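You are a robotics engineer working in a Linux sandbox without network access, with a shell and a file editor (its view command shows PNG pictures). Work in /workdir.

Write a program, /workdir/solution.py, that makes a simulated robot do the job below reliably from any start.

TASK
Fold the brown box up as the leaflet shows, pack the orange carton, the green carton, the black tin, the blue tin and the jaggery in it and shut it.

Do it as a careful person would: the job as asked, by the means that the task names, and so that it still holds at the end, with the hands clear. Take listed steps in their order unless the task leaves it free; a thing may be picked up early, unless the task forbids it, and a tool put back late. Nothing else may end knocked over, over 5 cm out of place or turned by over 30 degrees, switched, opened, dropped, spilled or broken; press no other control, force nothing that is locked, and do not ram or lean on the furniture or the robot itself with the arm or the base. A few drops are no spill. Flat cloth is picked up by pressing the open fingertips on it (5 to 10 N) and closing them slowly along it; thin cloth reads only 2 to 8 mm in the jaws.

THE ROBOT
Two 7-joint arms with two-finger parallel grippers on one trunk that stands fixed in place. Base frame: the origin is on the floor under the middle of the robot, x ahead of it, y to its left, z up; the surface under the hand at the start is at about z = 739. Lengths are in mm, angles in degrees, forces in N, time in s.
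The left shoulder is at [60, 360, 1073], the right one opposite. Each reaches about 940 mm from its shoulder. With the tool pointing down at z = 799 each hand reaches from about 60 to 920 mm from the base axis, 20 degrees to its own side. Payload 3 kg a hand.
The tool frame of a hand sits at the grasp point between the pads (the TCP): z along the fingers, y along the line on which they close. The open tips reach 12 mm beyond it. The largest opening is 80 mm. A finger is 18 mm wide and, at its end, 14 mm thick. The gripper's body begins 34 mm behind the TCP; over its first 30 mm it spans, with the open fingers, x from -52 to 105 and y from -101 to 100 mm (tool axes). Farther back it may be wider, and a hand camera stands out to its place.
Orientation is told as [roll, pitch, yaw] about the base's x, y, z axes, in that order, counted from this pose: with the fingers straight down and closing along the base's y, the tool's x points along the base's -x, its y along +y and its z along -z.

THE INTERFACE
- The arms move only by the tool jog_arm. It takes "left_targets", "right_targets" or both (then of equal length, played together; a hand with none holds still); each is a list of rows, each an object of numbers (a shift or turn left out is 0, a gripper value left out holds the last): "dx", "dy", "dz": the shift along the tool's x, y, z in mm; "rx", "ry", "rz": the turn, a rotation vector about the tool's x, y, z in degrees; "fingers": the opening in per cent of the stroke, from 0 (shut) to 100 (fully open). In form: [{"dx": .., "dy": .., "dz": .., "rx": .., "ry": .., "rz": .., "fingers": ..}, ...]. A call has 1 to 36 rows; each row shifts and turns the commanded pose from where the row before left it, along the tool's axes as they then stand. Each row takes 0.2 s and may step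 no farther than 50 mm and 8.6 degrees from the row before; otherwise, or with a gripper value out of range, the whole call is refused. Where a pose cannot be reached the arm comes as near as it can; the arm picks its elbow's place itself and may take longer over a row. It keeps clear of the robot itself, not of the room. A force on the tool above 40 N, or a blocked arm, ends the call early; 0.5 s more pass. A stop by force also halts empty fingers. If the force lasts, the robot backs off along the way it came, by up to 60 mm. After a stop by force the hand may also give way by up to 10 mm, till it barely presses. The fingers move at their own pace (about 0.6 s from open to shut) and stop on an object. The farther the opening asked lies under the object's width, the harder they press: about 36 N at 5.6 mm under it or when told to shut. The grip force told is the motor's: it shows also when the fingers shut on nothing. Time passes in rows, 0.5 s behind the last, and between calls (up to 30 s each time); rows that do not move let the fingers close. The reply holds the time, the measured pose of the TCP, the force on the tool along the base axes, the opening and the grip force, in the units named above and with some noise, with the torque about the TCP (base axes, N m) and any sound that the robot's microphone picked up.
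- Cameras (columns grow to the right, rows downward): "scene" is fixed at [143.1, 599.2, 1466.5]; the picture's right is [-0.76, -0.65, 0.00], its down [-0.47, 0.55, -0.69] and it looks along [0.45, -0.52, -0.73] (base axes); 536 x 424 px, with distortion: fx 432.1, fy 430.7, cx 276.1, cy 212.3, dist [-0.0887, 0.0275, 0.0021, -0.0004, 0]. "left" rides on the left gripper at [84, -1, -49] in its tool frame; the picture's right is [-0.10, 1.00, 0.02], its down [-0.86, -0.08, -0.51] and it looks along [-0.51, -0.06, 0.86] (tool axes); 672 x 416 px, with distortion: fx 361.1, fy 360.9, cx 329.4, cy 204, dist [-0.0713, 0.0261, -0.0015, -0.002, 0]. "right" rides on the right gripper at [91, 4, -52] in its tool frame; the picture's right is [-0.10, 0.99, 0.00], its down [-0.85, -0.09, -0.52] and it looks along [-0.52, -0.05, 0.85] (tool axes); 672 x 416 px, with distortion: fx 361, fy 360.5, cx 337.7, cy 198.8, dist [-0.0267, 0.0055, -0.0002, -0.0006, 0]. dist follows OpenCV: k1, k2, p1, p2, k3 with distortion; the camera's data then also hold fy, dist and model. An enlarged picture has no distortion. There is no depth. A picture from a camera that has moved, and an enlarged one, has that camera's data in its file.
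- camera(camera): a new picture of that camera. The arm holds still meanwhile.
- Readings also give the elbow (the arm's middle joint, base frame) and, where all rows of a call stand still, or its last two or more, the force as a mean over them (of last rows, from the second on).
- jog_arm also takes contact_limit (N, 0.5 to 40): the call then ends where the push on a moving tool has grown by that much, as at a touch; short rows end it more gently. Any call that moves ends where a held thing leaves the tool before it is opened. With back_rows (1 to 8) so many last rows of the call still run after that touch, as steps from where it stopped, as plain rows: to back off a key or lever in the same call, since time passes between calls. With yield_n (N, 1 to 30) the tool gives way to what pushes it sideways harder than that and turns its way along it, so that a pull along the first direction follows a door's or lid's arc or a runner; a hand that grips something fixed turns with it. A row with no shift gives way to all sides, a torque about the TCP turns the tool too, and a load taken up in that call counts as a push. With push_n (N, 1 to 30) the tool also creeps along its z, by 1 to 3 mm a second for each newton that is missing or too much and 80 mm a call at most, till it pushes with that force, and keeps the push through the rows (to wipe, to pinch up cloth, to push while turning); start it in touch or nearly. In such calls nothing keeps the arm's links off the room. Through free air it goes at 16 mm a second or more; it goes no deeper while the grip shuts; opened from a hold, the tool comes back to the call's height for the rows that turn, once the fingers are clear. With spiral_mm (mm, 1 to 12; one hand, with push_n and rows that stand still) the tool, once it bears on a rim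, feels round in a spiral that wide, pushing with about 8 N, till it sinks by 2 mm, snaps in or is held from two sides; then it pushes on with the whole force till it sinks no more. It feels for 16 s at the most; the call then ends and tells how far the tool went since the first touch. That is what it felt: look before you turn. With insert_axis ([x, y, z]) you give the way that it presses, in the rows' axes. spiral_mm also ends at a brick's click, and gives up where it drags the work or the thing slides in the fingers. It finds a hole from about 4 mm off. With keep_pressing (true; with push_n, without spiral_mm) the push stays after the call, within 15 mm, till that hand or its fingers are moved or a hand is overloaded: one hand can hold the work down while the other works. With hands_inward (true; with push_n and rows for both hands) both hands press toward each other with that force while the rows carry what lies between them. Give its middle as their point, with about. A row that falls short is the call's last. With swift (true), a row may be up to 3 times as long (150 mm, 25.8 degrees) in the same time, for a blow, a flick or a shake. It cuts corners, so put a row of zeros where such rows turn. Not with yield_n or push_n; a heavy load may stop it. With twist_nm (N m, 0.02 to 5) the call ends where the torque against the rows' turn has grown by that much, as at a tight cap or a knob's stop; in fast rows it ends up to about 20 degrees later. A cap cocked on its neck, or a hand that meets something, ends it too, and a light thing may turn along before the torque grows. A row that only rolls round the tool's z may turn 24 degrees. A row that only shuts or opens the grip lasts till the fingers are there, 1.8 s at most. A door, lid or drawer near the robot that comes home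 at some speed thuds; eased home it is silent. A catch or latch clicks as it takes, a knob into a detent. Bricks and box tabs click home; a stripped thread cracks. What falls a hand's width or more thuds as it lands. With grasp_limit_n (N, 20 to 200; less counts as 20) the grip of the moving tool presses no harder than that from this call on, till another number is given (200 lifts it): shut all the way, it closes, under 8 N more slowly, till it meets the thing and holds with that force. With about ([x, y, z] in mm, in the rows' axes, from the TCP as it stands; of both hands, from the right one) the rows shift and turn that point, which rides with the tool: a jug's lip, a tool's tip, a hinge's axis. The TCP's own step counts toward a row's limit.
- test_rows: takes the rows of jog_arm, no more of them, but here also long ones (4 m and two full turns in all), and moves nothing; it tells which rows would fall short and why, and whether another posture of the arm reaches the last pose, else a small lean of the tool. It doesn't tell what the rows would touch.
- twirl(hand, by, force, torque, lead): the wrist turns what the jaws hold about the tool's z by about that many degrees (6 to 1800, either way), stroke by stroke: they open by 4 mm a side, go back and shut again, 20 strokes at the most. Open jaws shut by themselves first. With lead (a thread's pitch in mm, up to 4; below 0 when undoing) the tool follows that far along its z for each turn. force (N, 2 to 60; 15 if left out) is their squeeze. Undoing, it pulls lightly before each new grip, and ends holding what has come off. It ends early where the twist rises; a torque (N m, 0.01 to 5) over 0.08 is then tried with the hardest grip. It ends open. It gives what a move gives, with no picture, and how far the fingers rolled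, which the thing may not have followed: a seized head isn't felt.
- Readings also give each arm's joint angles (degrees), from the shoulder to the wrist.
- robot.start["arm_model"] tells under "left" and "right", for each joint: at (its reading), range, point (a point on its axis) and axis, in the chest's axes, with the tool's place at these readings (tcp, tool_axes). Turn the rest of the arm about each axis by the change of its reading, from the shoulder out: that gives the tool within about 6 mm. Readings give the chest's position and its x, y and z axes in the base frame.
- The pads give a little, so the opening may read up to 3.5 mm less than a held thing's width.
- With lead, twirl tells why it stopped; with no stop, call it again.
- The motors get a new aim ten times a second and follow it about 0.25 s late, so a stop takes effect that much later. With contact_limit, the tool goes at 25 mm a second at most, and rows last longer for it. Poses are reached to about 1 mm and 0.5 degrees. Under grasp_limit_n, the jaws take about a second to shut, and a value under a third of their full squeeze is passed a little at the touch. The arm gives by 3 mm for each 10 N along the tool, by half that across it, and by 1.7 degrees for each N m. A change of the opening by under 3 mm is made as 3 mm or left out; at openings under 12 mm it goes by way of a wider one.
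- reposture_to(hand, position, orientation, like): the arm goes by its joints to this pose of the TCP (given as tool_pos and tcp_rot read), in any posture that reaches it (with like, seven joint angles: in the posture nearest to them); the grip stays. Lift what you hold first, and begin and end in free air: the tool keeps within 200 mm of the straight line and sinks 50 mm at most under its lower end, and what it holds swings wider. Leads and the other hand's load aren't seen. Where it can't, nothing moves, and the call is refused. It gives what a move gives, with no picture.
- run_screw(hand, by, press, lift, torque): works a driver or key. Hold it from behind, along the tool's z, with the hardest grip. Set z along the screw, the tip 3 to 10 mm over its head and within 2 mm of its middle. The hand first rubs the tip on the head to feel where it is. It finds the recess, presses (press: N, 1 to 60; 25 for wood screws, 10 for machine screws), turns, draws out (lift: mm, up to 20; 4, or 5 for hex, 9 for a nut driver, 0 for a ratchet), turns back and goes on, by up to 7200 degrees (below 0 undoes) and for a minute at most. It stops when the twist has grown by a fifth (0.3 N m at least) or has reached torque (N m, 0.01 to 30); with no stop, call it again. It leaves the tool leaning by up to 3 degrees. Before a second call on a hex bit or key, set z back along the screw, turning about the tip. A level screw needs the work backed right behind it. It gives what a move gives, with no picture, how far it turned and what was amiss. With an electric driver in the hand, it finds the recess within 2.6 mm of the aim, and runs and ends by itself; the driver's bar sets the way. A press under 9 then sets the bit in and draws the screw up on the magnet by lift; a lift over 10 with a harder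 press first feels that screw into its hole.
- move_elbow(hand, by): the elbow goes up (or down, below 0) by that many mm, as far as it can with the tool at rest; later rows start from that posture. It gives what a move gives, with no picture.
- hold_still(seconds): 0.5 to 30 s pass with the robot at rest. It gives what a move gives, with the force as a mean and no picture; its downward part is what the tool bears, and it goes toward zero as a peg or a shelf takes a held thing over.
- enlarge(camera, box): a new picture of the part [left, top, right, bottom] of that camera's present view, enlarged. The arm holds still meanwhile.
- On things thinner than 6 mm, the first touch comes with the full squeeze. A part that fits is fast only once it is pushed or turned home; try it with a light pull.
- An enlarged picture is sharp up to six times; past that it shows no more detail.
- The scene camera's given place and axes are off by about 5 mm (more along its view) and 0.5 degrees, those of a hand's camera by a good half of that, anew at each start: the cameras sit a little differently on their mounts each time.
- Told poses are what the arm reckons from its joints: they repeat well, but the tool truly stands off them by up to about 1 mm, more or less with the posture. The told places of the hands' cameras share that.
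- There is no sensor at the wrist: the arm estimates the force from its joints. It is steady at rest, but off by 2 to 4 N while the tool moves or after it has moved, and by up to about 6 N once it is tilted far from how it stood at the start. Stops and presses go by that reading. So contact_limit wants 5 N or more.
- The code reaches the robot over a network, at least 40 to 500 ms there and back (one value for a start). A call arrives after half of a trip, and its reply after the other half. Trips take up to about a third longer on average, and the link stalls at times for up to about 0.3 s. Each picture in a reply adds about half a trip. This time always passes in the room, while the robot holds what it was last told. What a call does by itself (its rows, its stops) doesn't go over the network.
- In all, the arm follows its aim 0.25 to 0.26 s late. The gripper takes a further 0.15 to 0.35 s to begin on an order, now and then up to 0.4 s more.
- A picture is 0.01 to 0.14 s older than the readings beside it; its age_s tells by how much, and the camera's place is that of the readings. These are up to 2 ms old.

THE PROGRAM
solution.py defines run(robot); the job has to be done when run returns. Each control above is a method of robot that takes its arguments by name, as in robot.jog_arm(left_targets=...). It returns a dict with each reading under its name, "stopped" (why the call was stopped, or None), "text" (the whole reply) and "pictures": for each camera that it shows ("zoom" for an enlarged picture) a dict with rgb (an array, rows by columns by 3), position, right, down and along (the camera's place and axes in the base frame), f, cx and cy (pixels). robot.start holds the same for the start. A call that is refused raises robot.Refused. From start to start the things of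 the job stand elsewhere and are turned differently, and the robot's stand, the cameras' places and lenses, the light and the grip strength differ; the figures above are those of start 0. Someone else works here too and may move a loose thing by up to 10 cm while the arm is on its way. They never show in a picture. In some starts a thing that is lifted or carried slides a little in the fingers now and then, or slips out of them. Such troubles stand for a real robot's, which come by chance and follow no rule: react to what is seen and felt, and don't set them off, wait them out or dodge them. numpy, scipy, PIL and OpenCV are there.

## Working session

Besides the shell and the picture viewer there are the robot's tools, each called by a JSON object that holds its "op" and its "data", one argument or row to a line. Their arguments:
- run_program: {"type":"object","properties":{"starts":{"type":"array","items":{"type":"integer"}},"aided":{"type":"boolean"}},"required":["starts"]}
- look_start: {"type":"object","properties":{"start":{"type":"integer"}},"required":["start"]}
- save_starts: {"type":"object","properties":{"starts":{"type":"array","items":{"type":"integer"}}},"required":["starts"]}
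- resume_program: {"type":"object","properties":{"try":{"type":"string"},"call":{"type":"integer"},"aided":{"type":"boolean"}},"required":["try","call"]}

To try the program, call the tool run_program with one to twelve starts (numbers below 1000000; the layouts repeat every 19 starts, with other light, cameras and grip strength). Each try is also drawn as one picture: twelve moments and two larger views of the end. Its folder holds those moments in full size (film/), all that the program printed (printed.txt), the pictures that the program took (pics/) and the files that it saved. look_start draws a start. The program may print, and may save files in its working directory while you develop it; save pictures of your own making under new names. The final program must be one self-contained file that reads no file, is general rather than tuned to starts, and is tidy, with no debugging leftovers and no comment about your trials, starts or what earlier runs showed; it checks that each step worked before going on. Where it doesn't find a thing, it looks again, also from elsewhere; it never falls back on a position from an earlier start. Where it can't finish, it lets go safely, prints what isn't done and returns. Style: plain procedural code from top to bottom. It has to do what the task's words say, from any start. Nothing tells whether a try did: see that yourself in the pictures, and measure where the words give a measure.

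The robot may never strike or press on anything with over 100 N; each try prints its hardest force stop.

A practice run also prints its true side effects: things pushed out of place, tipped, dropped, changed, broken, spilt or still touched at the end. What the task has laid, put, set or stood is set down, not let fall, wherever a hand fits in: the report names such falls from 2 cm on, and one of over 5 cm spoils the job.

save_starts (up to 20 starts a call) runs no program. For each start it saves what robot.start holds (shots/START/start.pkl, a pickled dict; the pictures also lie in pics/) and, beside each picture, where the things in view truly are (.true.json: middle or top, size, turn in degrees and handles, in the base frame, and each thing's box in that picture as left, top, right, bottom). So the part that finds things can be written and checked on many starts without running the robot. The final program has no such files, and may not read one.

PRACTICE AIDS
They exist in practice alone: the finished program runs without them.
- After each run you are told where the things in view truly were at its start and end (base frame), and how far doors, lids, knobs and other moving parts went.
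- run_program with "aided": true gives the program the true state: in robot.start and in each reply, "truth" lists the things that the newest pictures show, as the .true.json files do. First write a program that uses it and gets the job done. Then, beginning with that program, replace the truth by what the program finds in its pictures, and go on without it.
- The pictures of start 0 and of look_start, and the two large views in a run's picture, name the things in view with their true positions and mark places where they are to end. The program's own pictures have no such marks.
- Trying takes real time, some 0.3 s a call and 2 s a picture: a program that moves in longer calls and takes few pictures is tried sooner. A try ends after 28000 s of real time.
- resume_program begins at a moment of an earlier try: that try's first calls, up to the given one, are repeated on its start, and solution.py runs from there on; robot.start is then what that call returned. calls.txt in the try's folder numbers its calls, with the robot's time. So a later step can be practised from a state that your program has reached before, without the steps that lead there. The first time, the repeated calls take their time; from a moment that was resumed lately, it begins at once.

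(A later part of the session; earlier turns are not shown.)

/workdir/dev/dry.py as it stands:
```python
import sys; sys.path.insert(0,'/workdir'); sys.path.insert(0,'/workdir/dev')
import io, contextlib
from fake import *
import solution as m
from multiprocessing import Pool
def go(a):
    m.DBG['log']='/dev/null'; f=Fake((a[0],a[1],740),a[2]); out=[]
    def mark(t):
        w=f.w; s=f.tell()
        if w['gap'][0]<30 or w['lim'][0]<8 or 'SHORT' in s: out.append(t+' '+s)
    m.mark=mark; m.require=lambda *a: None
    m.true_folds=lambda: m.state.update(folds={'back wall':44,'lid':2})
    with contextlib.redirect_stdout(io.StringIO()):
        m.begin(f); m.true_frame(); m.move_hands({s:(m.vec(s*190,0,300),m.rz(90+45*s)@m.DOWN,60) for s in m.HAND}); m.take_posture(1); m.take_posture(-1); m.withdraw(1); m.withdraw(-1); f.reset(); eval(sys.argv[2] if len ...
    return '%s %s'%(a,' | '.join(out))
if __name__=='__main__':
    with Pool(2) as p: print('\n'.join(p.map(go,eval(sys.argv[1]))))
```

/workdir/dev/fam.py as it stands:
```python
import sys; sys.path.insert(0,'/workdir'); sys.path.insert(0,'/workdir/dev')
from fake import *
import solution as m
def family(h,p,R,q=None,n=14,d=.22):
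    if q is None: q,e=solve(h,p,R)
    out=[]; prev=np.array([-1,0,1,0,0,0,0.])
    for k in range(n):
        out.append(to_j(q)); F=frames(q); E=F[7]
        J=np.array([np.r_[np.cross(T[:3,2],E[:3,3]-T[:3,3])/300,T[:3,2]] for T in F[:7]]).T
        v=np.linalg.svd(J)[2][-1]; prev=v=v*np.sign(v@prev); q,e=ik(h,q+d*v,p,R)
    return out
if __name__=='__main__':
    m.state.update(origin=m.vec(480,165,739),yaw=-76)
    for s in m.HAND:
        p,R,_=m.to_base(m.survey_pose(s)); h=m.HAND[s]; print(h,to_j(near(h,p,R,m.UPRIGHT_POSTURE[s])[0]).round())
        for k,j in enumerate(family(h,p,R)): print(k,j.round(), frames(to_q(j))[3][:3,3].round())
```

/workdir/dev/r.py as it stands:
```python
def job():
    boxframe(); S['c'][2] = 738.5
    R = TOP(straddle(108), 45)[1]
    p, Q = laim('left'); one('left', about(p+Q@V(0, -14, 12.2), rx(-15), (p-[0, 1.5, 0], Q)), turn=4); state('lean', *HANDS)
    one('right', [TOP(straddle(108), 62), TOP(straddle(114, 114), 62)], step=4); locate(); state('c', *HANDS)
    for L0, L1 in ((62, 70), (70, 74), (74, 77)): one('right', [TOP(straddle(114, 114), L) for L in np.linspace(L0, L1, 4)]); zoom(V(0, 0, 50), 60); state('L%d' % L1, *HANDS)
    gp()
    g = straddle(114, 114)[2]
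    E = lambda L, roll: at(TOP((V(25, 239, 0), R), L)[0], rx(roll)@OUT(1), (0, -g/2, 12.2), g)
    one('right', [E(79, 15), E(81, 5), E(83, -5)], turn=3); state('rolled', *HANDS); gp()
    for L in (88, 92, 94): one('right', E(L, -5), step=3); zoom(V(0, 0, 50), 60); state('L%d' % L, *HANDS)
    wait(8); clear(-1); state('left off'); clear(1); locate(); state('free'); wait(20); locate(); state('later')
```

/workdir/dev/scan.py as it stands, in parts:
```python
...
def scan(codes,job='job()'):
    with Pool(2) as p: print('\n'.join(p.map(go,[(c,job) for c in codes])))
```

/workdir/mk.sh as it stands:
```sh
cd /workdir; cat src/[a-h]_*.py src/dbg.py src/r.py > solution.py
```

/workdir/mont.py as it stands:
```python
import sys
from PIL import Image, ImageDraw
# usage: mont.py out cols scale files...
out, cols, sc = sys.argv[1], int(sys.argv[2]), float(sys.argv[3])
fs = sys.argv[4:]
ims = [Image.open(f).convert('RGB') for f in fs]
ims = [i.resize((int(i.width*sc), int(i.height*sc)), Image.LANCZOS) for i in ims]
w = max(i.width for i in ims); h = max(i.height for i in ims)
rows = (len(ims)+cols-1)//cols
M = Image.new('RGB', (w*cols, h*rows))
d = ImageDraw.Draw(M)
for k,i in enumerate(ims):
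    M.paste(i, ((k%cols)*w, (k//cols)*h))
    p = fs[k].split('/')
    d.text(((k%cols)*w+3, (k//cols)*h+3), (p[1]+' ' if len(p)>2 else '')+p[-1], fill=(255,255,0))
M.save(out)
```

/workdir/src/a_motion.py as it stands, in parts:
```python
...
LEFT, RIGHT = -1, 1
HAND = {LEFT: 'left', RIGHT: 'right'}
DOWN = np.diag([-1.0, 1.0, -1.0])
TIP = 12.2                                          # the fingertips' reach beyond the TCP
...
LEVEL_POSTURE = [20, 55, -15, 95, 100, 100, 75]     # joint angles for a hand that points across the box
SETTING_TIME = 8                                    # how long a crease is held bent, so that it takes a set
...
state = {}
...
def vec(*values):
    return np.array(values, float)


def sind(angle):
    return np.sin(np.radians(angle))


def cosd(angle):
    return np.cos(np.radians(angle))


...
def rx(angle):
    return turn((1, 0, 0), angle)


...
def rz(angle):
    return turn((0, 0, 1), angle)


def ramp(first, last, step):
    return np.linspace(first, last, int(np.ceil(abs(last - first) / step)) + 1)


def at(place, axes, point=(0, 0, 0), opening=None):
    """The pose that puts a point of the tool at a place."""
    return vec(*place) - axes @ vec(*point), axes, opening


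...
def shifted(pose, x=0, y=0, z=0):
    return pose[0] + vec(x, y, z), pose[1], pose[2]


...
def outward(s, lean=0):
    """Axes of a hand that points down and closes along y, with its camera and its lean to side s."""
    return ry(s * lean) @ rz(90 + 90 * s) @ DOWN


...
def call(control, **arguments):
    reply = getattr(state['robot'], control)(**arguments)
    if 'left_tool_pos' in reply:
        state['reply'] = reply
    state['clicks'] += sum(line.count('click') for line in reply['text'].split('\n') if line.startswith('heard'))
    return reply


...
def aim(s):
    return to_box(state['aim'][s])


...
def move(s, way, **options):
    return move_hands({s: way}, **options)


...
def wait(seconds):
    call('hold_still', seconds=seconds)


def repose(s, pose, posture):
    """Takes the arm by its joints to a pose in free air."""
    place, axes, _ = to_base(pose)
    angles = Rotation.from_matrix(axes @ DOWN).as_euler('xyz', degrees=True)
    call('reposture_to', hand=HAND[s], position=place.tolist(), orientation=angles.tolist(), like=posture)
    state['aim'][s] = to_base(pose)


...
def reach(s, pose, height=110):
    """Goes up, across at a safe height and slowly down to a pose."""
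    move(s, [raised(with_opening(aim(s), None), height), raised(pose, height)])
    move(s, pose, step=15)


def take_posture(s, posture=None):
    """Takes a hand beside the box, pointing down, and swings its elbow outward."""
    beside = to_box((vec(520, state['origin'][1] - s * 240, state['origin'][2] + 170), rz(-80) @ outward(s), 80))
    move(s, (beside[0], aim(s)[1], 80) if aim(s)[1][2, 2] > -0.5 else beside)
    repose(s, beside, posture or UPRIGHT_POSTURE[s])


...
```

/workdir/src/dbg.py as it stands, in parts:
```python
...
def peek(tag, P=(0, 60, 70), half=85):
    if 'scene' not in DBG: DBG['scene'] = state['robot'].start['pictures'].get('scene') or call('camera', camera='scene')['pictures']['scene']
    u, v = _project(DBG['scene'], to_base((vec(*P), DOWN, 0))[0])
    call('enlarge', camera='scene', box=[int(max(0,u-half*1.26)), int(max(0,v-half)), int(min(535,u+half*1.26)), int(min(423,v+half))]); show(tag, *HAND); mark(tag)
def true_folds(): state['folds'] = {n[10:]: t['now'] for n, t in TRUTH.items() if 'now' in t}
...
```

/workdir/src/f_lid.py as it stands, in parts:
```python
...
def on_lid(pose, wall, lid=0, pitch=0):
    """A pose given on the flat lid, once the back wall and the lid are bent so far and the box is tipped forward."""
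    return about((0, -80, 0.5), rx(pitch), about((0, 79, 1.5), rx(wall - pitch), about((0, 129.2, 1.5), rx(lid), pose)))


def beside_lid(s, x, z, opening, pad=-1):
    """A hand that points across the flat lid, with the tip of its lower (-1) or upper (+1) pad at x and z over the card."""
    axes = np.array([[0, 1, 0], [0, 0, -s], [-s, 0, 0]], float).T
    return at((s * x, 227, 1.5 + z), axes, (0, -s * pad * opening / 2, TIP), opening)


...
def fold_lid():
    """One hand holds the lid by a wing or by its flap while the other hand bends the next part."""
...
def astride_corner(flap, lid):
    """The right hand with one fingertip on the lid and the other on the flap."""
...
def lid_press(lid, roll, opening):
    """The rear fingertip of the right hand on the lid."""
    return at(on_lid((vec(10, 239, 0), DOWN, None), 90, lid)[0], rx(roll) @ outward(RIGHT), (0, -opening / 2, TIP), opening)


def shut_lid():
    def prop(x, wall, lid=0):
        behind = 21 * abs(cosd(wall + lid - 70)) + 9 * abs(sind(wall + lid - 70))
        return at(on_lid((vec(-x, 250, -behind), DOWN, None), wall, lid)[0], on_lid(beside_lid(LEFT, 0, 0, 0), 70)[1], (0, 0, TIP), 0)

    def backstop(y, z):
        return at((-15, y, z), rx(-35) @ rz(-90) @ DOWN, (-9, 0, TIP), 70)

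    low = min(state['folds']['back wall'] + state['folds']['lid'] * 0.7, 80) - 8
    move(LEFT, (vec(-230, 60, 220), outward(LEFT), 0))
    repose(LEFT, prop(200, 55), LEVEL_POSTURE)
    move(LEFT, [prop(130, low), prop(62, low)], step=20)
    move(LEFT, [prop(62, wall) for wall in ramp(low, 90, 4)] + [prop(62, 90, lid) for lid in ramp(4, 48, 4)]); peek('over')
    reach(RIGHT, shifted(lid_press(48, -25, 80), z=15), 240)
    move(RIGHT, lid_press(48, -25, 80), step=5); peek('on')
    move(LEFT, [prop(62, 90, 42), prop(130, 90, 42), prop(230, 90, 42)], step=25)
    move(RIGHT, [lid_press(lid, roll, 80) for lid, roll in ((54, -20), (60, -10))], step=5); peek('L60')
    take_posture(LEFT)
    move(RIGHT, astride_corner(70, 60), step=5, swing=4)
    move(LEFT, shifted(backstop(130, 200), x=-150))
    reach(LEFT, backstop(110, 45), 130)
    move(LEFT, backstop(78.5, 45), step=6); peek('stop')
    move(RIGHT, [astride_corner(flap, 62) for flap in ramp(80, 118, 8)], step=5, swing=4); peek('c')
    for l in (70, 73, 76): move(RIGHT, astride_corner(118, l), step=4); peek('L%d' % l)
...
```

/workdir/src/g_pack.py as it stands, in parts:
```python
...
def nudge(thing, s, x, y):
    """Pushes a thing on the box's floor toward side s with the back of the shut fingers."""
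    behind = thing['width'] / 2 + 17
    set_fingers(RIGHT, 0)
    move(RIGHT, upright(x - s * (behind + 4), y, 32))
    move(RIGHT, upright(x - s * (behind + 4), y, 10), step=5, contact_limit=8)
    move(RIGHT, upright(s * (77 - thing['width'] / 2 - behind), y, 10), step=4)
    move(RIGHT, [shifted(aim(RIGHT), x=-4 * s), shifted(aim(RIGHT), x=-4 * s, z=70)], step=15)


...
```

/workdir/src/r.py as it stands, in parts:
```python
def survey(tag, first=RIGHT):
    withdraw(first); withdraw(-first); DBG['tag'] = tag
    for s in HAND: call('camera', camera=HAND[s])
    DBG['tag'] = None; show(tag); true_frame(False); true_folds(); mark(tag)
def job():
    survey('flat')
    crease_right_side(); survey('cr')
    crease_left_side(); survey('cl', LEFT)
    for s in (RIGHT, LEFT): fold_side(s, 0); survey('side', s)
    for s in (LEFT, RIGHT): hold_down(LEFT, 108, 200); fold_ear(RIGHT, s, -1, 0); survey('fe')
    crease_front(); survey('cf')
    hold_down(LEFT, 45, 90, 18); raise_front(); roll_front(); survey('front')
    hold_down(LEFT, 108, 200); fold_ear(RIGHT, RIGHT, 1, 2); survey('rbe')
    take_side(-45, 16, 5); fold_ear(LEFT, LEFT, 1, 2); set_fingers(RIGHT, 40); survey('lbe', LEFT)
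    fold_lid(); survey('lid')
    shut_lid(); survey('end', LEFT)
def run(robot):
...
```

{"op": "resume_program", "data": {
  "try": "060_start16",
  "call": 208,
  "aided": true
}}

```text
start 16: the program ran to its end; ended at 824 s after 208 calls; force stops 0; side effects: none; picture: runs/063_start16/film.png
truly, at the start (base frame, mm): brown box middle [518.0, 111.0, 740.0], turned -86.0 degrees; orange carton middle [744.0, -231.0, 756.0], turned 180.0 degrees; brown box inside top [520.0, 111.0, 742.0], turned -86.0 degrees; green carton middle [721.0, -153.0, 756.0], turned 133.0 degrees; black tin middle [598.0, -153.0, 756.0], turned 74.0 degrees; blue tin middle [646.0, -273.0, 756.0], turned 70.0 degrees; jaggery middle [525.0, -240.0, 757.0], turned -138.0 degrees; yellow towel middle [407.0, -579.0, 759.0], its own corners [[430.0, -688.0, 739.0], [479.0, -633.0, 753.0], [352.0, -453.0, 739.0], [437.0, -653.0, 782.0]], 18% lying open; remedy board middle [633.0, -220.0, 742.0], turned -79.0 degrees; brown box front wall middle [414.0, 103.0, 740.0], turned to -0.0 degrees (shut 90.0, open 0.0); brown box back wall middle [622.0, 118.0, 740.0], turned to -0.0 degrees (shut 90.0, open 0.0); brown box right side middle [527.0, -5.0, 740.0], turned to 0.0 degrees (shut 90.0, open 0.0); brown box left side middle [510.0, 227.0, 740.0], turned to 0.0 degrees (shut 90.0, open 0.0); brown box wall top middle [386.0, 101.0, 740.0], turned to -0.0 degrees (shut 90.0, open 0.0); brown box right front ear middle [422.0, -13.0, 740.0], turned to -0.0 degrees (shut 90.0, open 0.0); brown box left front ear middle [405.0, 220.0, 740.0], turned to -0.0 degrees (shut 90.0, open 0.0)
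truly, at the end (base frame, mm): brown box middle [476.0, 140.0, 740.0], turned -79.0 degrees; brown box right lid wing middle [496.0, 56.0, 771.0], turned to 93.0 degrees (shut 90.0, open 0.0); brown box left lid wing middle [463.0, 225.0, 771.0], turned to 93.1 degrees (shut 90.0, open 0.0); brown box right side middle [494.0, 50.0, 765.0], turned to 91.3 degrees (shut 90.0, open 0.0); brown box left side middle [458.0, 229.0, 765.0], turned to 91.3 degrees (shut 90.0, open 0.0); brown box lid middle [483.0, 141.0, 790.0], turned to 92.5 degrees (shut 90.0, open 0.0); brown box back wall middle [555.0, 155.0, 765.0], turned to 87.5 degrees (shut 90.0, open 0.0); brown box wall top middle [401.0, 125.0, 791.0], turned to 81.0 degrees (shut 90.0, open 0.0); brown box lid flap middle [409.0, 126.0, 770.0], turned to 87.2 degrees (shut 90.0, open 0.0); brown box inner wall middle [405.0, 126.0, 767.0], turned to 98.0 degrees (shut 90.0, open 0.0); brown box front wall middle [398.0, 124.0, 765.0], turned to 89.5 degrees (shut 90.0, open 0.0); remedy board middle [633.0, -220.0, 742.0], turned -79.0 degrees
truly, parts that move: brown box front wall turns from 90 (shut) to 0 (open) degrees: -0 at the start, -0 to 89.5 on the way, 89.5 at the end; brown box back wall turns from 90 (shut) to 0 (open) degrees: -0 at the start, -2.3 to 90.6 on the way, 87.5 at the end; brown box right side turns from 90 (shut) to 0 (open) degrees: 0 at the start, 0 to 91.3 on the way, 91.3 at the end; brown box left side turns from 90 (shut) to 0 (open) degrees: 0 at the start, 0 to 91.3 on the way, 91.3 at the end; brown box wall top turns from 90 (shut) to 0 (open) degrees: -0 at the start, -0 to 81 on the way, 81 at the end; brown box right front ear turns from 90 (shut) to 0 (open) degrees: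 -0 at the start, -0 to -0 on the way, -0 at the end; brown box left front ear turns from 90 (shut) to 0 (open) degrees: -0 at the start, -0 to 89.6 on the way, 89.6 at the end; brown box right back ear turns from 90 (shut) to 0 (open) degrees: 94.7 at the start, 89.5 to 94.7 on the way, 89.5 at the end
3,-9,4)y0t2 LBE=94 BW=74 LW=163 LID=7 FL=1 LFE=90
45 fl: l(-57.1,174.7,114.0)F(-4,0,0)g13.3 r(28.3,188.0,167.3)F(2,-1,0)g2.7 box(4,-3,2)y-1t1 BW=46 LW=165 LID=2 FL=92
49 lfree: l(-211.6,169.1,119.3)F(-1,1,0)g75.2 r(27.7,208.5,177.4)F(-1,-1,-0)g2.7 box(7,-2,4)y0t1 LW=95 FL=49
61 lid: box(7,-2,2)y0t0 BW=42 LID=0
orange carton [1.5, -1.4, 0.9] 38.8 40.0
74 down: r(-31.4,35.3,21.5)F(-1,-1,0)g38.8 box(0,1,2)y0t0
[-1.5, -0.6, 0.8]
84 orange carton: box(-2,0,2)y0t0 BW=41
[(array([-51.,  27.,  22.]), -90)]
green carton [-0.5, -0.1, 0.5] 38.8 40.0
94 down: r(32.9,26.4,21.0)F(-1,-2,3)g38.8 box(0,0,2)y0t0
[0.3, -1.4, 0.2]
104 green carton:
[(array([-50.,  27.,  22.]), -90), (array([54., 25., 22.]), -90)]
black tin [-0.1, 0.0, 0.7] 40.3 40.0
114 down: r(-32.0,-36.6,20.1)F(-0,-0,0)g40.3
[0.5, 0.4, 0.6]
124 black tin:
[(array([-50.,  27.,  22.]), -90), (array([54., 25., 22.]), -90), (array([-54., -36.,  22.]), 155)]
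blue tin [1.3, -0.1, -0.2] 40.3 40.0
134 down: r(32.5,-36.4,19.5)F(0,-1,2)g40.3
[0.4, -0.6, 2.0]
144 blue tin:
[(array([-50.,  27.,  22.]), -90), (array([54., 25., 22.]), -90), (array([-54., -36.,  22.]), 155), (array([ 55., -38.,  22.]), 143)]
jaggery [-0.8, -1.0, -0.1] 49.4 54.0
154 down: r(0.3,1.0,20.2)F(-0,1,0)g49.4
[-0.2, -1.1, 1.0]
159 jaggery:
[(array([-50.,  27.,  22.]), -90), (array([54., 25., 22.]), -90), (array([-54., -36.,  22.]), 155), (array([ 55., -38.,  22.]), 143), (array([ 1., -0., 24.]), 212)]
166 packed:
171 over: l(-74.0,1.4,146.1)F(-3,3,2)g0.0 r(140.0,49.8,279.9)F(-1,-0,1)g80.2 box(11,-23,2)y7t0 BW=91 LID=34
175 on: l(-74.3,1.9,146.1)F(-2,3,0)g0.0 r(9.6,-30.2,161.9)F(3,-0,17)g80.2 box(11,-27,2)y8t0 BW=79 LID=47 FL=48
178 L60: l(-242.2,12.2,154.9)F(-1,0,0)g0.0 r(10.2,-49.2,137.7)F(4,1,21)g80.2 box(10,-27,2)y8t0 BW=78 RW=94 LW=93 LID=59 FL=58
186 stop: l(-15.4,93.1,50.3)F(0,1,-0)g69.9 r(10.2,-41.8,122.6)F(-1,0,1)g52.8 box(8,-13,2)y4t0 RBE=92 LBE=92 BW=83 RW=93 LID=64 FL=85
188 c: l(-15.4,94.2,50.4)F(-1,5,0)g69.9 r(9.8,-38.8,113.8)F(1,-4,3)g37.2 box(9,-5,2)y2t0 RBE=91 LBE=91 BW=84 LID=68 FL=115
190 L70: l(-15.1,93.6,50.2)F(-0,5,1)g69.9 r(9.7,-45.8,97.6)F(-0,-4,2)g37.2 box(9,-5,2)y1t0 BW=85 LID=74 FL=116
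192 L73: l(-15.1,93.6,50.2)F(-0,4,1)g69.9 r(9.8,-48.3,90.4)F(-1,-2,1)g37.2 box(9,-5,2)y0t0 BW=86 LID=76
194 L76: l(-15.2,93.6,50.3)F(-1,5,1)g69.9 r(10.3,-50.1,83.9)F(0,-2,2)g37.2 box(10,-4,2)y0t0 LID=79
196 shut: l(-14.9,92.7,50.0)F(1,1,0)g69.9 r(10.4,-48.3,67.6)F(-0,1,2)g36.9 box(9,-4,2)y0t0 RBE=90 LBE=90 BW=88 LID=92 FL=88
208 end: FL=87
```

```bash
cd /workdir; head -8 runs/063_start16/printed.txt | cut -c1-220; python - <<'E'
s=open('src/f_lid.py').read()
a=s.index('def shut_lid')
s=s[:a]+'''def wall_stop(end, x, y, z):
    """Two fingertips side by side outside the front (-1) or back (+1) wall, with the hand leaning away from the box."""
    return at((x, end * y, z), rx(-end * 33) @ rz(-end * 90) @ DOWN, (-9, 0, TIP), 70)


def prop(x, wall, lid=0):
    """The shut fingers of the left hand across the outside of the lid."""
    behind = 21 * abs(cosd(wall + lid - 70)) + 9 * abs(sind(wall + lid - 70))
    return at(on_lid((vec(-x, 250, -behind), DOWN, None), wall, lid)[0], on_lid(beside_lid(LEFT, 0, 0, 0), 70)[1], (0, 0, TIP), 0)


def shut_lid():
    low = min(state['folds']['back wall'] + state['folds']['lid'] * 0.7, 80) - 8
    move(LEFT, (vec(-230, 60, 220), outward(LEFT), 0))
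    repose(LEFT, prop(200, 55), LEVEL_POSTURE)
    reach(RIGHT, wall_stop(-1, -30, 100, 30))
    move(RIGHT, wall_stop(-1, -30, 81, 30), step=6)
    move(LEFT, [prop(130, low), prop(52, low)], step=20)
    move(LEFT, [prop(52, wall) for wall in ramp(low, 90, 4)] + [prop(52, 90, lid) for lid in ramp(4, 52, 4)]); peek('over')
    wait(2)
    move(RIGHT, [wall_stop(-1, -30, 110, 35), wall_stop(-1, 0, 130, 170)]); peek('free'); DBG['tag'] = 'propped'; call('camera', camera='right'); DBG['tag'] = None
    reach(RIGHT, shifted(lid_press(50, -25, 80), z=15), 200)
    move(RIGHT, lid_press(51, -25, 80), step=5); peek('on')
    move(LEFT, [prop(52, 90, 46), prop(130, 90, 46), prop(230, 90, 46)], step=25)
    move(RIGHT, [lid_press(lid, roll, 80) for lid, roll in ((55, -20), (60, -10))], step=5); peek('L60')
    take_posture(LEFT)
    move(RIGHT, astride_corner(70, 60), step=5, swing=4)
    move(LEFT, wall_stop(1, -165, 130, 200)); peek('astride')
    reach(LEFT, wall_stop(1, -15, 110, 45), 130)
    move(LEFT, wall_stop(1, -15, 78.5, 45), step=6); peek('stop')
    move(RIGHT, [astride_corner(flap, 62) for flap in ramp(80, 115, 8)], step=5, swing=4); peek('c')
    for l in (70, 73, 76): move(RIGHT, astride_corner(115, l), step=4); peek('L%d' % l)
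    opening = aim(RIGHT)[2]
    move(RIGHT, [lid_press(lid, roll, opening) for lid, roll in ((78, 15), (80, 5), (82, 0), (89.5, -3))], step=3, swing=3); peek('shut')
    wait(SETTING_TIME)
    move(LEFT, [wall_stop(1, -15, 110, 50), wall_stop(1, -15, 130, 130), wall_stop(1, -165, 130, 200)])

'''
open('src/f_lid.py','w').write(s)
s=open('src/g_pack.py').read()
s=s.replace("thing['width'] / 2 + 17\n","thing['width'] / 2 + 14.5\n").replace("behind + 4","behind + 6")
open('src/g_pack.py','w').write(s)
s=open('src/r.py').read()
a=s.index("        fold_lid(); survey('lid')\n        "+"move"); b=s.index("        shut_lid(); survey")
s=s[:a]+"        true_folds()\n"+s[b:]
open('src/r.py','w').write(s)
E
sh mk.sh; export OMP_NUM_THREADS=1;  python dev/dry.py "[(470,165,-76),(520,113,-82),(445,200,-76),(525,170,-80),(450,120,-76),(490,200,-76)]" "[true_folds(),shut_lid()]"; grep -n "camera" runs/063_start16/calls.txt | tail -5; tail -8 src/r.py
```

```text
18 back: l(-122.1,165.9,124.3)F(-2,0,1)g2.7 r(232.0,107.0,162.8)F(-0,-1,1)g59.7 box(1,1,2)y0t1 LS=91 RS=91 RBE=95 LBE=95 WT=81 IW=98 BW=53 FW=90 RW=1 LID=2
24 cw: l(-117.3,151.1,134.4)F(-5,0,-1)g2.3 r(118.0,151.8,135.1)F(3,-1,1)g2.7 box(0,0,2)y-1t0 RW=30 LW=31 LID=1
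28 rw: l(-116.8,152.0,133.8)F(-3,2,-1)g2.3 r(57.3,160.2,125.9)F(2,-3,2)g15.6 box(0,1,2)y-1t0 RBE=94 RW=162 LID=2
32 rfree: l(-116.8,151.9,133.7)F(-1,-0,1)g2.3 r(212.3,153.3,130.1)F(-1,-1,1)g75.2 box(1,1,2)y0t1 BW=52 RW=96 LW=30 LID=3
42 lw: l(-58.2,94.5,147.9)F(-6,0,2)g13.7 r(29.1,111.4,227.3)F(3,-1,1)g2.7 box(13,-9,4)y0t2 LBE=94 BW=74 LW=163 LID=7 FL=1 LFE=90
45 fl: l(-57.1,174.7,114.0)F(-4,0,0)g13.3 r(28.3,188.0,167.3)F(2,-1,0)g2.7 box(4,-3,2)y-1t1 BW=46 LW=165 LID=2 FL=92
49 lfree: l(-211.6,169.1,119.3)F(-1,1,0)g75.2 r(27.7,208.5,177.4)F(-1,-1,-0)g2.7 box(7,-2,4)y0t1 LW=95 FL=49
61 lid: box(7,-2,2)y0t0 BW=42 LID=0
(470, 165, -76) over gap  44(8,8) lim  0r7 SHORT r 6 | free gap  43(8,8) lim  0r7 SHORT r 6 | on gap  26(8,8) lim 18r7 | L60 gap  20(8,8) lim 25l4 | stop gap  23(5,7) lim 28l2 | c gap  27(5,7) lim 29l2 | shut gap  14(8,8) lim 29l2
(520, 113, -82) over gap  45(8,8) lim  0r7 SHORT r 7 | free gap  43(8,8) lim  0r7 SHORT r 7 | on gap  26(8,8) lim 17r7 | L60 gap  20(8,8) lim 37l4 | stop gap  17(5,7) lim 22l2 | c gap  21(5,7) lim 24l2 | shut gap  14(8,8) lim 24l2
(445, 200, -76) over gap  40(8,8) lim  0r7 SHORT r 4 | free gap  43(8,8) lim  0r7 SHORT r 3 | on gap  26(8,8) lim 17r7 | L60 gap  20(8,8) lim 23l4 | stop gap  22(5,7) lim 30l2 | c gap  26(5,7) lim 31l2 | shut gap  14(8,8) lim 31l2
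(525, 170, -80) over gap  40(8,8) lim  1r7 | free gap  43(8,8) lim  0r7 | on gap  26(8,8) lim 19r7 | L60 gap  20(8,8) lim 37l4 | stop gap  15(5,7) lim 23l2 | c gap  19(5,7) lim 25l2 | shut gap  14(8,8) lim 25l2
(450, 120, -76) over gap  43(8,8) lim  0r7 SHORT r 12 | free gap  43(8,8) lim  0r7 SHORT r 3 | on gap  26(8,8) lim  7r7 | L60 gap  20(8,8) lim 17r2 | stop gap  28(5,7) lim 21r2 | shut gap  14(8,8) lim 19r2
(490, 200, -76) over gap  40(8,8) lim  1r7 | free gap  43(8,8) lim  0r7 | on gap  26(8,8) lim 19r7 | L60 gap  20(8,8) lim 30l4 | stop gap  18(5,7) lim 27l2 | c gap  23(5,7) lim 28l2 | shut gap  14(8,8) lim 28l2
367:367 740.9 s camera
373:373 751.0 s camera
374:374 751.2 s camera
415:415 824.1 s camera
416:416 824.2 s camera
def run(robot):
    begin(robot); state['origin'][2]=738.5
    try:
        for s in HAND: call('camera', camera=HAND[s])
        true_frame(False)
        true_folds()
        shut_lid(); survey('end', LEFT)
    except RuntimeError as e: print('FAILED', str(e)[:80]); peek('stop')
```

```bash
cd /workdir; python - <<'E'
s=open('src/f_lid.py').read()
s=s.replace("rx(-end * 33)","rx(-35 if end > 0 else FRONT_LEAN)").replace("    reach(RIGHT, wall_stop(-1, -30, 100, 30))\n","    take_posture(RIGHT, FRONT_POSTURE)\n    reach(RIGHT, wall_stop(-1, -30, 100, 30))\n")
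s=s.replace("def wall_stop","FRONT_LEAN=30; FRONT_POSTURE=None\ndef wall_stop")
open('src/f_lid.py','w').write(s)
E
sh mk.sh; export OMP_NUM_THREADS=1
cat > /tmp/s.py <<'E'
import sys; sys.path.insert(0,'/workdir/dev')
from scan import *
m.state.update(origin=m.vec(480,165,739),yaw=-76)
F={s:family(m.HAND[s],m.vec(520,165-s*240,909),m.rz(-80)@m.outward(s)) for s in m.HAND}
scan(['FRONT_POSTURE=%s;FRONT_LEAN=%d'%(F[1][j].round().astype(int).tolist(),l) for j in (0,1,2,3) for l in (24,30)],'true_folds();shut_lid();survey("end",LEFT)')
E
time python /tmp/s.py
```

```text
FRONT_POSTURE=[5, 14, 27, 129, -10, 39, -61];FRONT_LEAN=24 :: 
FRONT_POSTURE=[5, 14, 27, 129, -10, 39, -61];FRONT_LEAN=30 :: over[lim0 r7][SHORT3] free[lim0 r7]
FRONT_POSTURE=[-4, 15, 35, 129, -14, 40, -59];FRONT_LEAN=24 :: free[lim5 r7]
FRONT_POSTURE=[-4, 15, 35, 129, -14, 40, -59];FRONT_LEAN=30 :: over[lim0 r7][SHORT6] free[lim0 r7]
FRONT_POSTURE=[-11, 17, 43, 128, -18, 40, -56];FRONT_LEAN=24 :: over[lim4 r7] free[lim4 r7]
FRONT_POSTURE=[-11, 17, 43, 128, -18, 40, -56];FRONT_LEAN=30 :: over[lim0 r7][SHORT8] free[lim0 r7]
FRONT_POSTURE=[-19, 20, 51, 128, -23, 42, -52];FRONT_LEAN=24 :: over[lim3 r7] free[lim2 r7]
FRONT_POSTURE=[-19, 20, 51, 128, -23, 42, -52];FRONT_LEAN=30 :: over[lim0 r7][SHORT9] free[lim0 r7][SHORT8]
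real	0m10.999s
user	0m20.082s
sys	0m0.241s
```

```bash
cd /workdir; python - <<'E'
s=open('src/f_lid.py').read()
s=s.replace("FRONT_LEAN=30; FRONT_POSTURE=None\n","").replace("FRONT_LEAN","18").replace("    take_posture(RIGHT, FRONT_POSTURE)\n","")
s=s.replace("ramp(4, 52, 4)","ramp(4, 48, 4)").replace("lid_press(50, -25, 80)","lid_press(47, -25, 80)").replace("lid_press(51, -25, 80)","lid_press(48, -25, 80)").replace(", 90, 46)",", 90, 42)")
open('src/f_lid.py','w').write(s)
E
sh mk.sh; export OMP_NUM_THREADS=1;  python dev/dry.py "[(470,165,-76),(520,113,-82),(445,200,-76),(450,120,-76)]" "[true_folds(),shut_lid()]" | cut -c1-130
```

```text
(470, 165, -76) over gap  26(8,8) lim 23r7 | on gap  25(8,8) lim 25l4 | L60 gap  20(8,8) lim 26l4 | stop gap  28(5,7) lim 27l2 | s
(520, 113, -82) over gap  26(8,8) lim 22r7 | on gap  25(8,8) lim 36l4 | L60 gap  20(8,8) lim 38l4 | stop gap  22(5,7) lim 21l2 | c
(445, 200, -76) over gap  26(8,8) lim 22l4 | on gap  25(8,8) lim 23l4 | L60 gap  20(8,8) lim 24l4 | stop gap  26(5,7) lim 29l2 | s
(450, 120, -76) over gap  26(8,8) lim 15r7 | on gap  25(8,8) lim 21l4 | L60 gap  20(8,8) lim 21l4 | shut gap  16(8,8) lim 28l2
```

{"op": "resume_program", "data": {
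  "try": "063_start16",
  "call": 374,
  "aided": true
}}

```text
start 16: the program crashed; ended at 753 s after 2 calls; force stops 0; side effects: none; picture: runs/064_start16/film.png
truly, at the start (base frame, mm): brown box middle [518.0, 111.0, 740.0], turned -86.0 degrees; orange carton middle [744.0, -231.0, 756.0], turned 180.0 degrees; brown box inside top [520.0, 111.0, 742.0], turned -86.0 degrees; green carton middle [721.0, -153.0, 756.0], turned 133.0 degrees; black tin middle [598.0, -153.0, 756.0], turned 74.0 degrees; blue tin middle [646.0, -273.0, 756.0], turned 70.0 degrees; jaggery middle [525.0, -240.0, 757.0], turned -138.0 degrees; yellow towel middle [407.0, -579.0, 759.0], its own corners [[430.0, -688.0, 739.0], [479.0, -633.0, 753.0], [352.0, -453.0, 739.0], [437.0, -653.0, 782.0]], 18% lying open; remedy board middle [633.0, -220.0, 742.0], turned -79.0 degrees; brown box front wall middle [414.0, 103.0, 740.0], turned to -0.0 degrees (shut 90.0, open 0.0); brown box back wall middle [622.0, 118.0, 740.0], turned to -0.0 degrees (shut 90.0, open 0.0); brown box right side middle [527.0, -5.0, 740.0], turned to 0.0 degrees (shut 90.0, open 0.0); brown box left side middle [510.0, 227.0, 740.0], turned to 0.0 degrees (shut 90.0, open 0.0); brown box wall top middle [386.0, 101.0, 740.0], turned to -0.0 degrees (shut 90.0, open 0.0); brown box right front ear middle [422.0, -13.0, 740.0], turned to -0.0 degrees (shut 90.0, open 0.0); brown box left front ear middle [405.0, 220.0, 740.0], turned to -0.0 degrees (shut 90.0, open 0.0)
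truly, at the end (base frame, mm): brown box middle [478.0, 149.0, 740.0], turned -79.0 degrees; orange carton middle [494.0, 204.0, 752.0], turned -169.0 degrees; brown box inside top [480.0, 149.0, 742.0], turned -79.0 degrees; green carton middle [514.0, 102.0, 752.0], turned -169.0 degrees; black tin middle [433.0, 195.0, 751.0], turned 77.0 degrees; blue tin middle [452.0, 89.0, 751.0], turned 66.0 degrees; jaggery middle [478.0, 150.0, 752.0], turned 133.0 degrees; brown box left lid wing middle [621.0, 265.0, 838.0], turned to 93.4 degrees (shut 90.0, open 0.0); brown box right lid wing middle [654.0, 97.0, 838.0], turned to 95.8 degrees (shut 90.0, open 0.0); brown box lid flap middle [703.0, 193.0, 890.0], turned to 48.9 degrees (shut 90.0, open 0.0); brown box right side middle [496.0, 60.0, 765.0], turned to 90.6 degrees (shut 90.0, open 0.0); brown box left side middle [461.0, 239.0, 765.0], turned to 90.6 degrees (shut 90.0, open 0.0); brown box right back ear middle [563.0, 101.0, 765.0], turned to 94.1 degrees (shut 90.0, open 0.0); brown box left back ear middle [538.0, 225.0, 765.0], turned to 94.3 degrees (shut 90.0, open 0.0); brown box lid middle [648.0, 182.0, 821.0], turned to 0.0 degrees (shut 90.0, open 0.0); brown box wall top middle [404.0, 134.0, 791.0], turned to 81.1 degrees (shut 90.0, open 0.0)
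truly, parts that move: brown box front wall turns from 90 (shut) to 0 (open) degrees: -0 at the start, -0 to 89.5 on the way, 89.5 at the end; brown box back wall turns from 90 (shut) to 0 (open) degrees: -0 at the start, -2.3 to 74.7 on the way, 40.9 at the end; brown box right side turns from 90 (shut) to 0 (open) degrees: 0 at the start, 0 to 91 on the way, 90.6 at the end; brown box left side turns from 90 (shut) to 0 (open) degrees: 0 at the start, 0 to 90.6 on the way, 90.6 at the end; brown box wall top turns from 90 (shut) to 0 (open) degrees: -0 at the start, -0 to 81.1 on the way, 81.1 at the end; brown box right front ear turns from 90 (shut) to 0 (open) degrees: -0 at the start, -0 to -0 on the way, -0 at the end; brown box left front ear turns from 90 (shut) to 0 (open) degrees: -0 at the start, -0 to -0 on the way, -0 at the end; brown box right back ear turns from 90 (shut) to 0 (open) degrees: 94.7 at the start, 94.1 to 94.7 on the way, 94.1 at the end
Traceback (most recent call last):
  File "solution.py", line 663, in run
    shut_lid(); survey('end', LEFT)
    ~~~~~~~~^^
  File "solution.py", line 492, in shut_lid
    low = min(state['folds']['back wall'] + state['folds']['lid'] * 0.7, 80) - 8
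              ~~~~~~~~~~~~~~^^^^^^^^^^^^^
KeyError: 'back wall'
```

```bash
cd /workdir; sed -i "s/^        true_folds()$/        state['folds'] = {'back wall': 41, 'lid': 0}/" src/r.py; sh mk.sh
```

```text
(no output)
```

{"op": "resume_program", "data": {
  "try": "063_start16",
  "call": 374,
  "aided": true
}}

```text
start 16: the program ran to its end; ended at 837 s after 53 calls; force stops 0; side effects: none; picture: runs/065_start16/film.png
truly, at the start (base frame, mm): brown box middle [518.0, 111.0, 740.0], turned -86.0 degrees; orange carton middle [744.0, -231.0, 756.0], turned 180.0 degrees; brown box inside top [520.0, 111.0, 742.0], turned -86.0 degrees; green carton middle [721.0, -153.0, 756.0], turned 133.0 degrees; black tin middle [598.0, -153.0, 756.0], turned 74.0 degrees; blue tin middle [646.0, -273.0, 756.0], turned 70.0 degrees; jaggery middle [525.0, -240.0, 757.0], turned -138.0 degrees; yellow towel middle [407.0, -579.0, 759.0], its own corners [[430.0, -688.0, 739.0], [479.0, -633.0, 753.0], [352.0, -453.0, 739.0], [437.0, -653.0, 782.0]], 18% lying open; remedy board middle [633.0, -220.0, 742.0], turned -79.0 degrees; brown box front wall middle [414.0, 103.0, 740.0], turned to -0.0 degrees (shut 90.0, open 0.0); brown box back wall middle [622.0, 118.0, 740.0], turned to -0.0 degrees (shut 90.0, open 0.0); brown box right side middle [527.0, -5.0, 740.0], turned to 0.0 degrees (shut 90.0, open 0.0); brown box left side middle [510.0, 227.0, 740.0], turned to 0.0 degrees (shut 90.0, open 0.0); brown box wall top middle [386.0, 101.0, 740.0], turned to -0.0 degrees (shut 90.0, open 0.0); brown box right front ear middle [422.0, -13.0, 740.0], turned to -0.0 degrees (shut 90.0, open 0.0); brown box left front ear middle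 [405.0, 220.0, 740.0], turned to -0.0 degrees (shut 90.0, open 0.0)
truly, at the end (base frame, mm): brown box left lid wing middle [461.0, 235.0, 771.0], turned to 93.4 degrees (shut 90.0, open 0.0); brown box right lid wing middle [495.0, 67.0, 771.0], turned to 95.3 degrees (shut 90.0, open 0.0); brown box left side middle [456.0, 239.0, 765.0], turned to 90.6 degrees (shut 90.0, open 0.0); brown box right side middle [492.0, 60.0, 765.0], turned to 90.6 degrees (shut 90.0, open 0.0); brown box lid middle [481.0, 151.0, 790.0], turned to 92.6 degrees (shut 90.0, open 0.0); brown box back wall middle [553.0, 165.0, 765.0], turned to 87.5 degrees (shut 90.0, open 0.0); brown box wall top middle [399.0, 135.0, 791.0], turned to 81.1 degrees (shut 90.0, open 0.0); brown box lid flap middle [408.0, 136.0, 769.0], turned to 87.1 degrees (shut 90.0, open 0.0); brown box inner wall middle [403.0, 135.0, 767.0], turned to 98.0 degrees (shut 90.0, open 0.0); brown box front wall middle [396.0, 134.0, 765.0], turned to 89.5 degrees (shut 90.0, open 0.0); remedy board middle [633.0, -220.0, 742.0], turned -79.0 degrees
truly, parts that move: brown box front wall turns from 90 (shut) to 0 (open) degrees: -0 at the start, -0 to 89.5 on the way, 89.5 at the end; brown box back wall turns from 90 (shut) to 0 (open) degrees: -0 at the start, -0 to 90.6 on the way, 87.5 at the end; brown box right side turns from 90 (shut) to 0 (open) degrees: 0 at the start, 0 to 90.6 on the way, 90.6 at the end; brown box left side turns from 90 (shut) to 0 (open) degrees: 0 at the start, 0 to 90.6 on the way, 90.6 at the end; brown box wall top turns from 90 (shut) to 0 (open) degrees: -0 at the start, -0 to 81.1 on the way, 81.1 at the end; brown box right front ear turns from 90 (shut) to 0 (open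) degrees: -0 at the start, -0 to -0 on the way, -0 at the end; brown box left front ear turns from 90 (shut) to 0 (open) degrees: -0 at the start, -0 to 89.6 on the way, 89.6 at the end; brown box left lid wing turns from 90 (shut) to 0 (open) degrees: 93.4 at the start, 93.4 to 93.4 on the way, 93.4 at the end
11 over: l(-63.7,1.5,145.7)F(-1,2,2)g0.0 r(-30.2,-94.6,39.2)F(1,1,-0)g69.9 box(-2,0,2)y1t0 LW=93 RW=96 FL=49 RS=91 LS=91 RBE=94 LBE=94 LID=48 WT=81 BW=41 FW=90 IW=98 LFE=90
14 free: l(-64.0,2.0,145.7)F(-1,0,1)g0.0 r(0.3,-142.7,178.4)F(1,1,-0)g69.9 box(-2,-1,2)y2t0 LID=47 BW=91
19 on: l(-63.8,1.7,145.7)F(-1,0,1)g0.0 r(9.9,-32.4,153.8)F(-1,2,2)g80.2 box(-4,-2,2)y4t0
22 L60: l(-241.8,13.1,154.4)F(-3,2,1)g0.0 r(9.5,-53.3,127.5)F(1,2,1)g80.2 box(-3,-5,2)y3t0 LID=58
27 astride: l(-165.0,144.2,204.3)F(1,0,1)g69.9 r(9.3,-41.8,121.8)F(-1,-2,2)g53.6 box(-3,-3,2)y3t0 FL=62 LID=66
31 stop: l(-15.4,93.8,50.1)F(1,3,-1)g69.9 r(9.2,-42.2,122.1)F(-1,-3,2)g54.0 box(-3,-5,2)y2t0 FL=69 LID=63 BW=87
33 c: l(-15.3,94.4,50.2)F(1,5,-0)g69.9 r(9.5,-39.3,113.4)F(-1,-4,3)g38.4 box(-2,-5,2)y1t0 FL=111 LID=68 BW=85
35 L70: l(-15.3,93.9,50.2)F(1,5,-1)g69.9 r(8.8,-46.9,96.3)F(-1,-4,2)g38.0 box(-2,-4,2)y1t0 FL=112 RBE=92 LBE=92 LID=74 BW=86
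37 L73: l(-15.2,93.8,50.0)F(1,5,-1)g69.9 r(9.5,-49.5,90.0)F(-0,-4,2)g38.0 box(-2,-4,2)y0t0 FL=111 RBE=91 LBE=91 LID=77
39 L76: l(-15.2,93.7,50.0)F(1,4,-1)g69.9 r(9.7,-51.0,83.3)F(0,-2,2)g38.4 FL=112 LID=79
41 shut: l(-15.0,93.3,49.8)F(2,2,-1)g69.9 r(9.7,-48.8,67.0)F(-0,0,2)g37.6 RW=95 FL=87 RBE=90 LBE=90 LID=92 BW=88
53 end: LID=93
```

```bash
cd /workdir; P=runs/060_start16/pics; Q=runs/063_start16/pics; ls $Q | grep png | tr '\n' ' '; python mont.py pics/m.png 2 0.9 $P/005_left.png $P/006_right.png $P/157_left.png $P/158_right.png $(ls $Q/*left.png | tail -2 | head -1) $(ls $Q/*right.png | tail -2 | head -1)
```

```text
249_right.png 250_left.png 251_right.png 267_scene.png 268_zoom.png 274_zoom.png 279_zoom.png 283_zoom.png 294_zoom.png 297_zoom.png 302_zoom.png 313_left.png 314_right.png 317_right.png 338_right.png 359_right.png 380_right.png 401_right.png 417_right.png 423_left.png 424_right.png 429_zoom.png 434_zoom.png 437_zoom.png 445_zoom.png 447_zoom.png 449_zoom.png 451_zoom.png 453_zoom.png 455_zoom.png 467_left.png 468_right.png 
```

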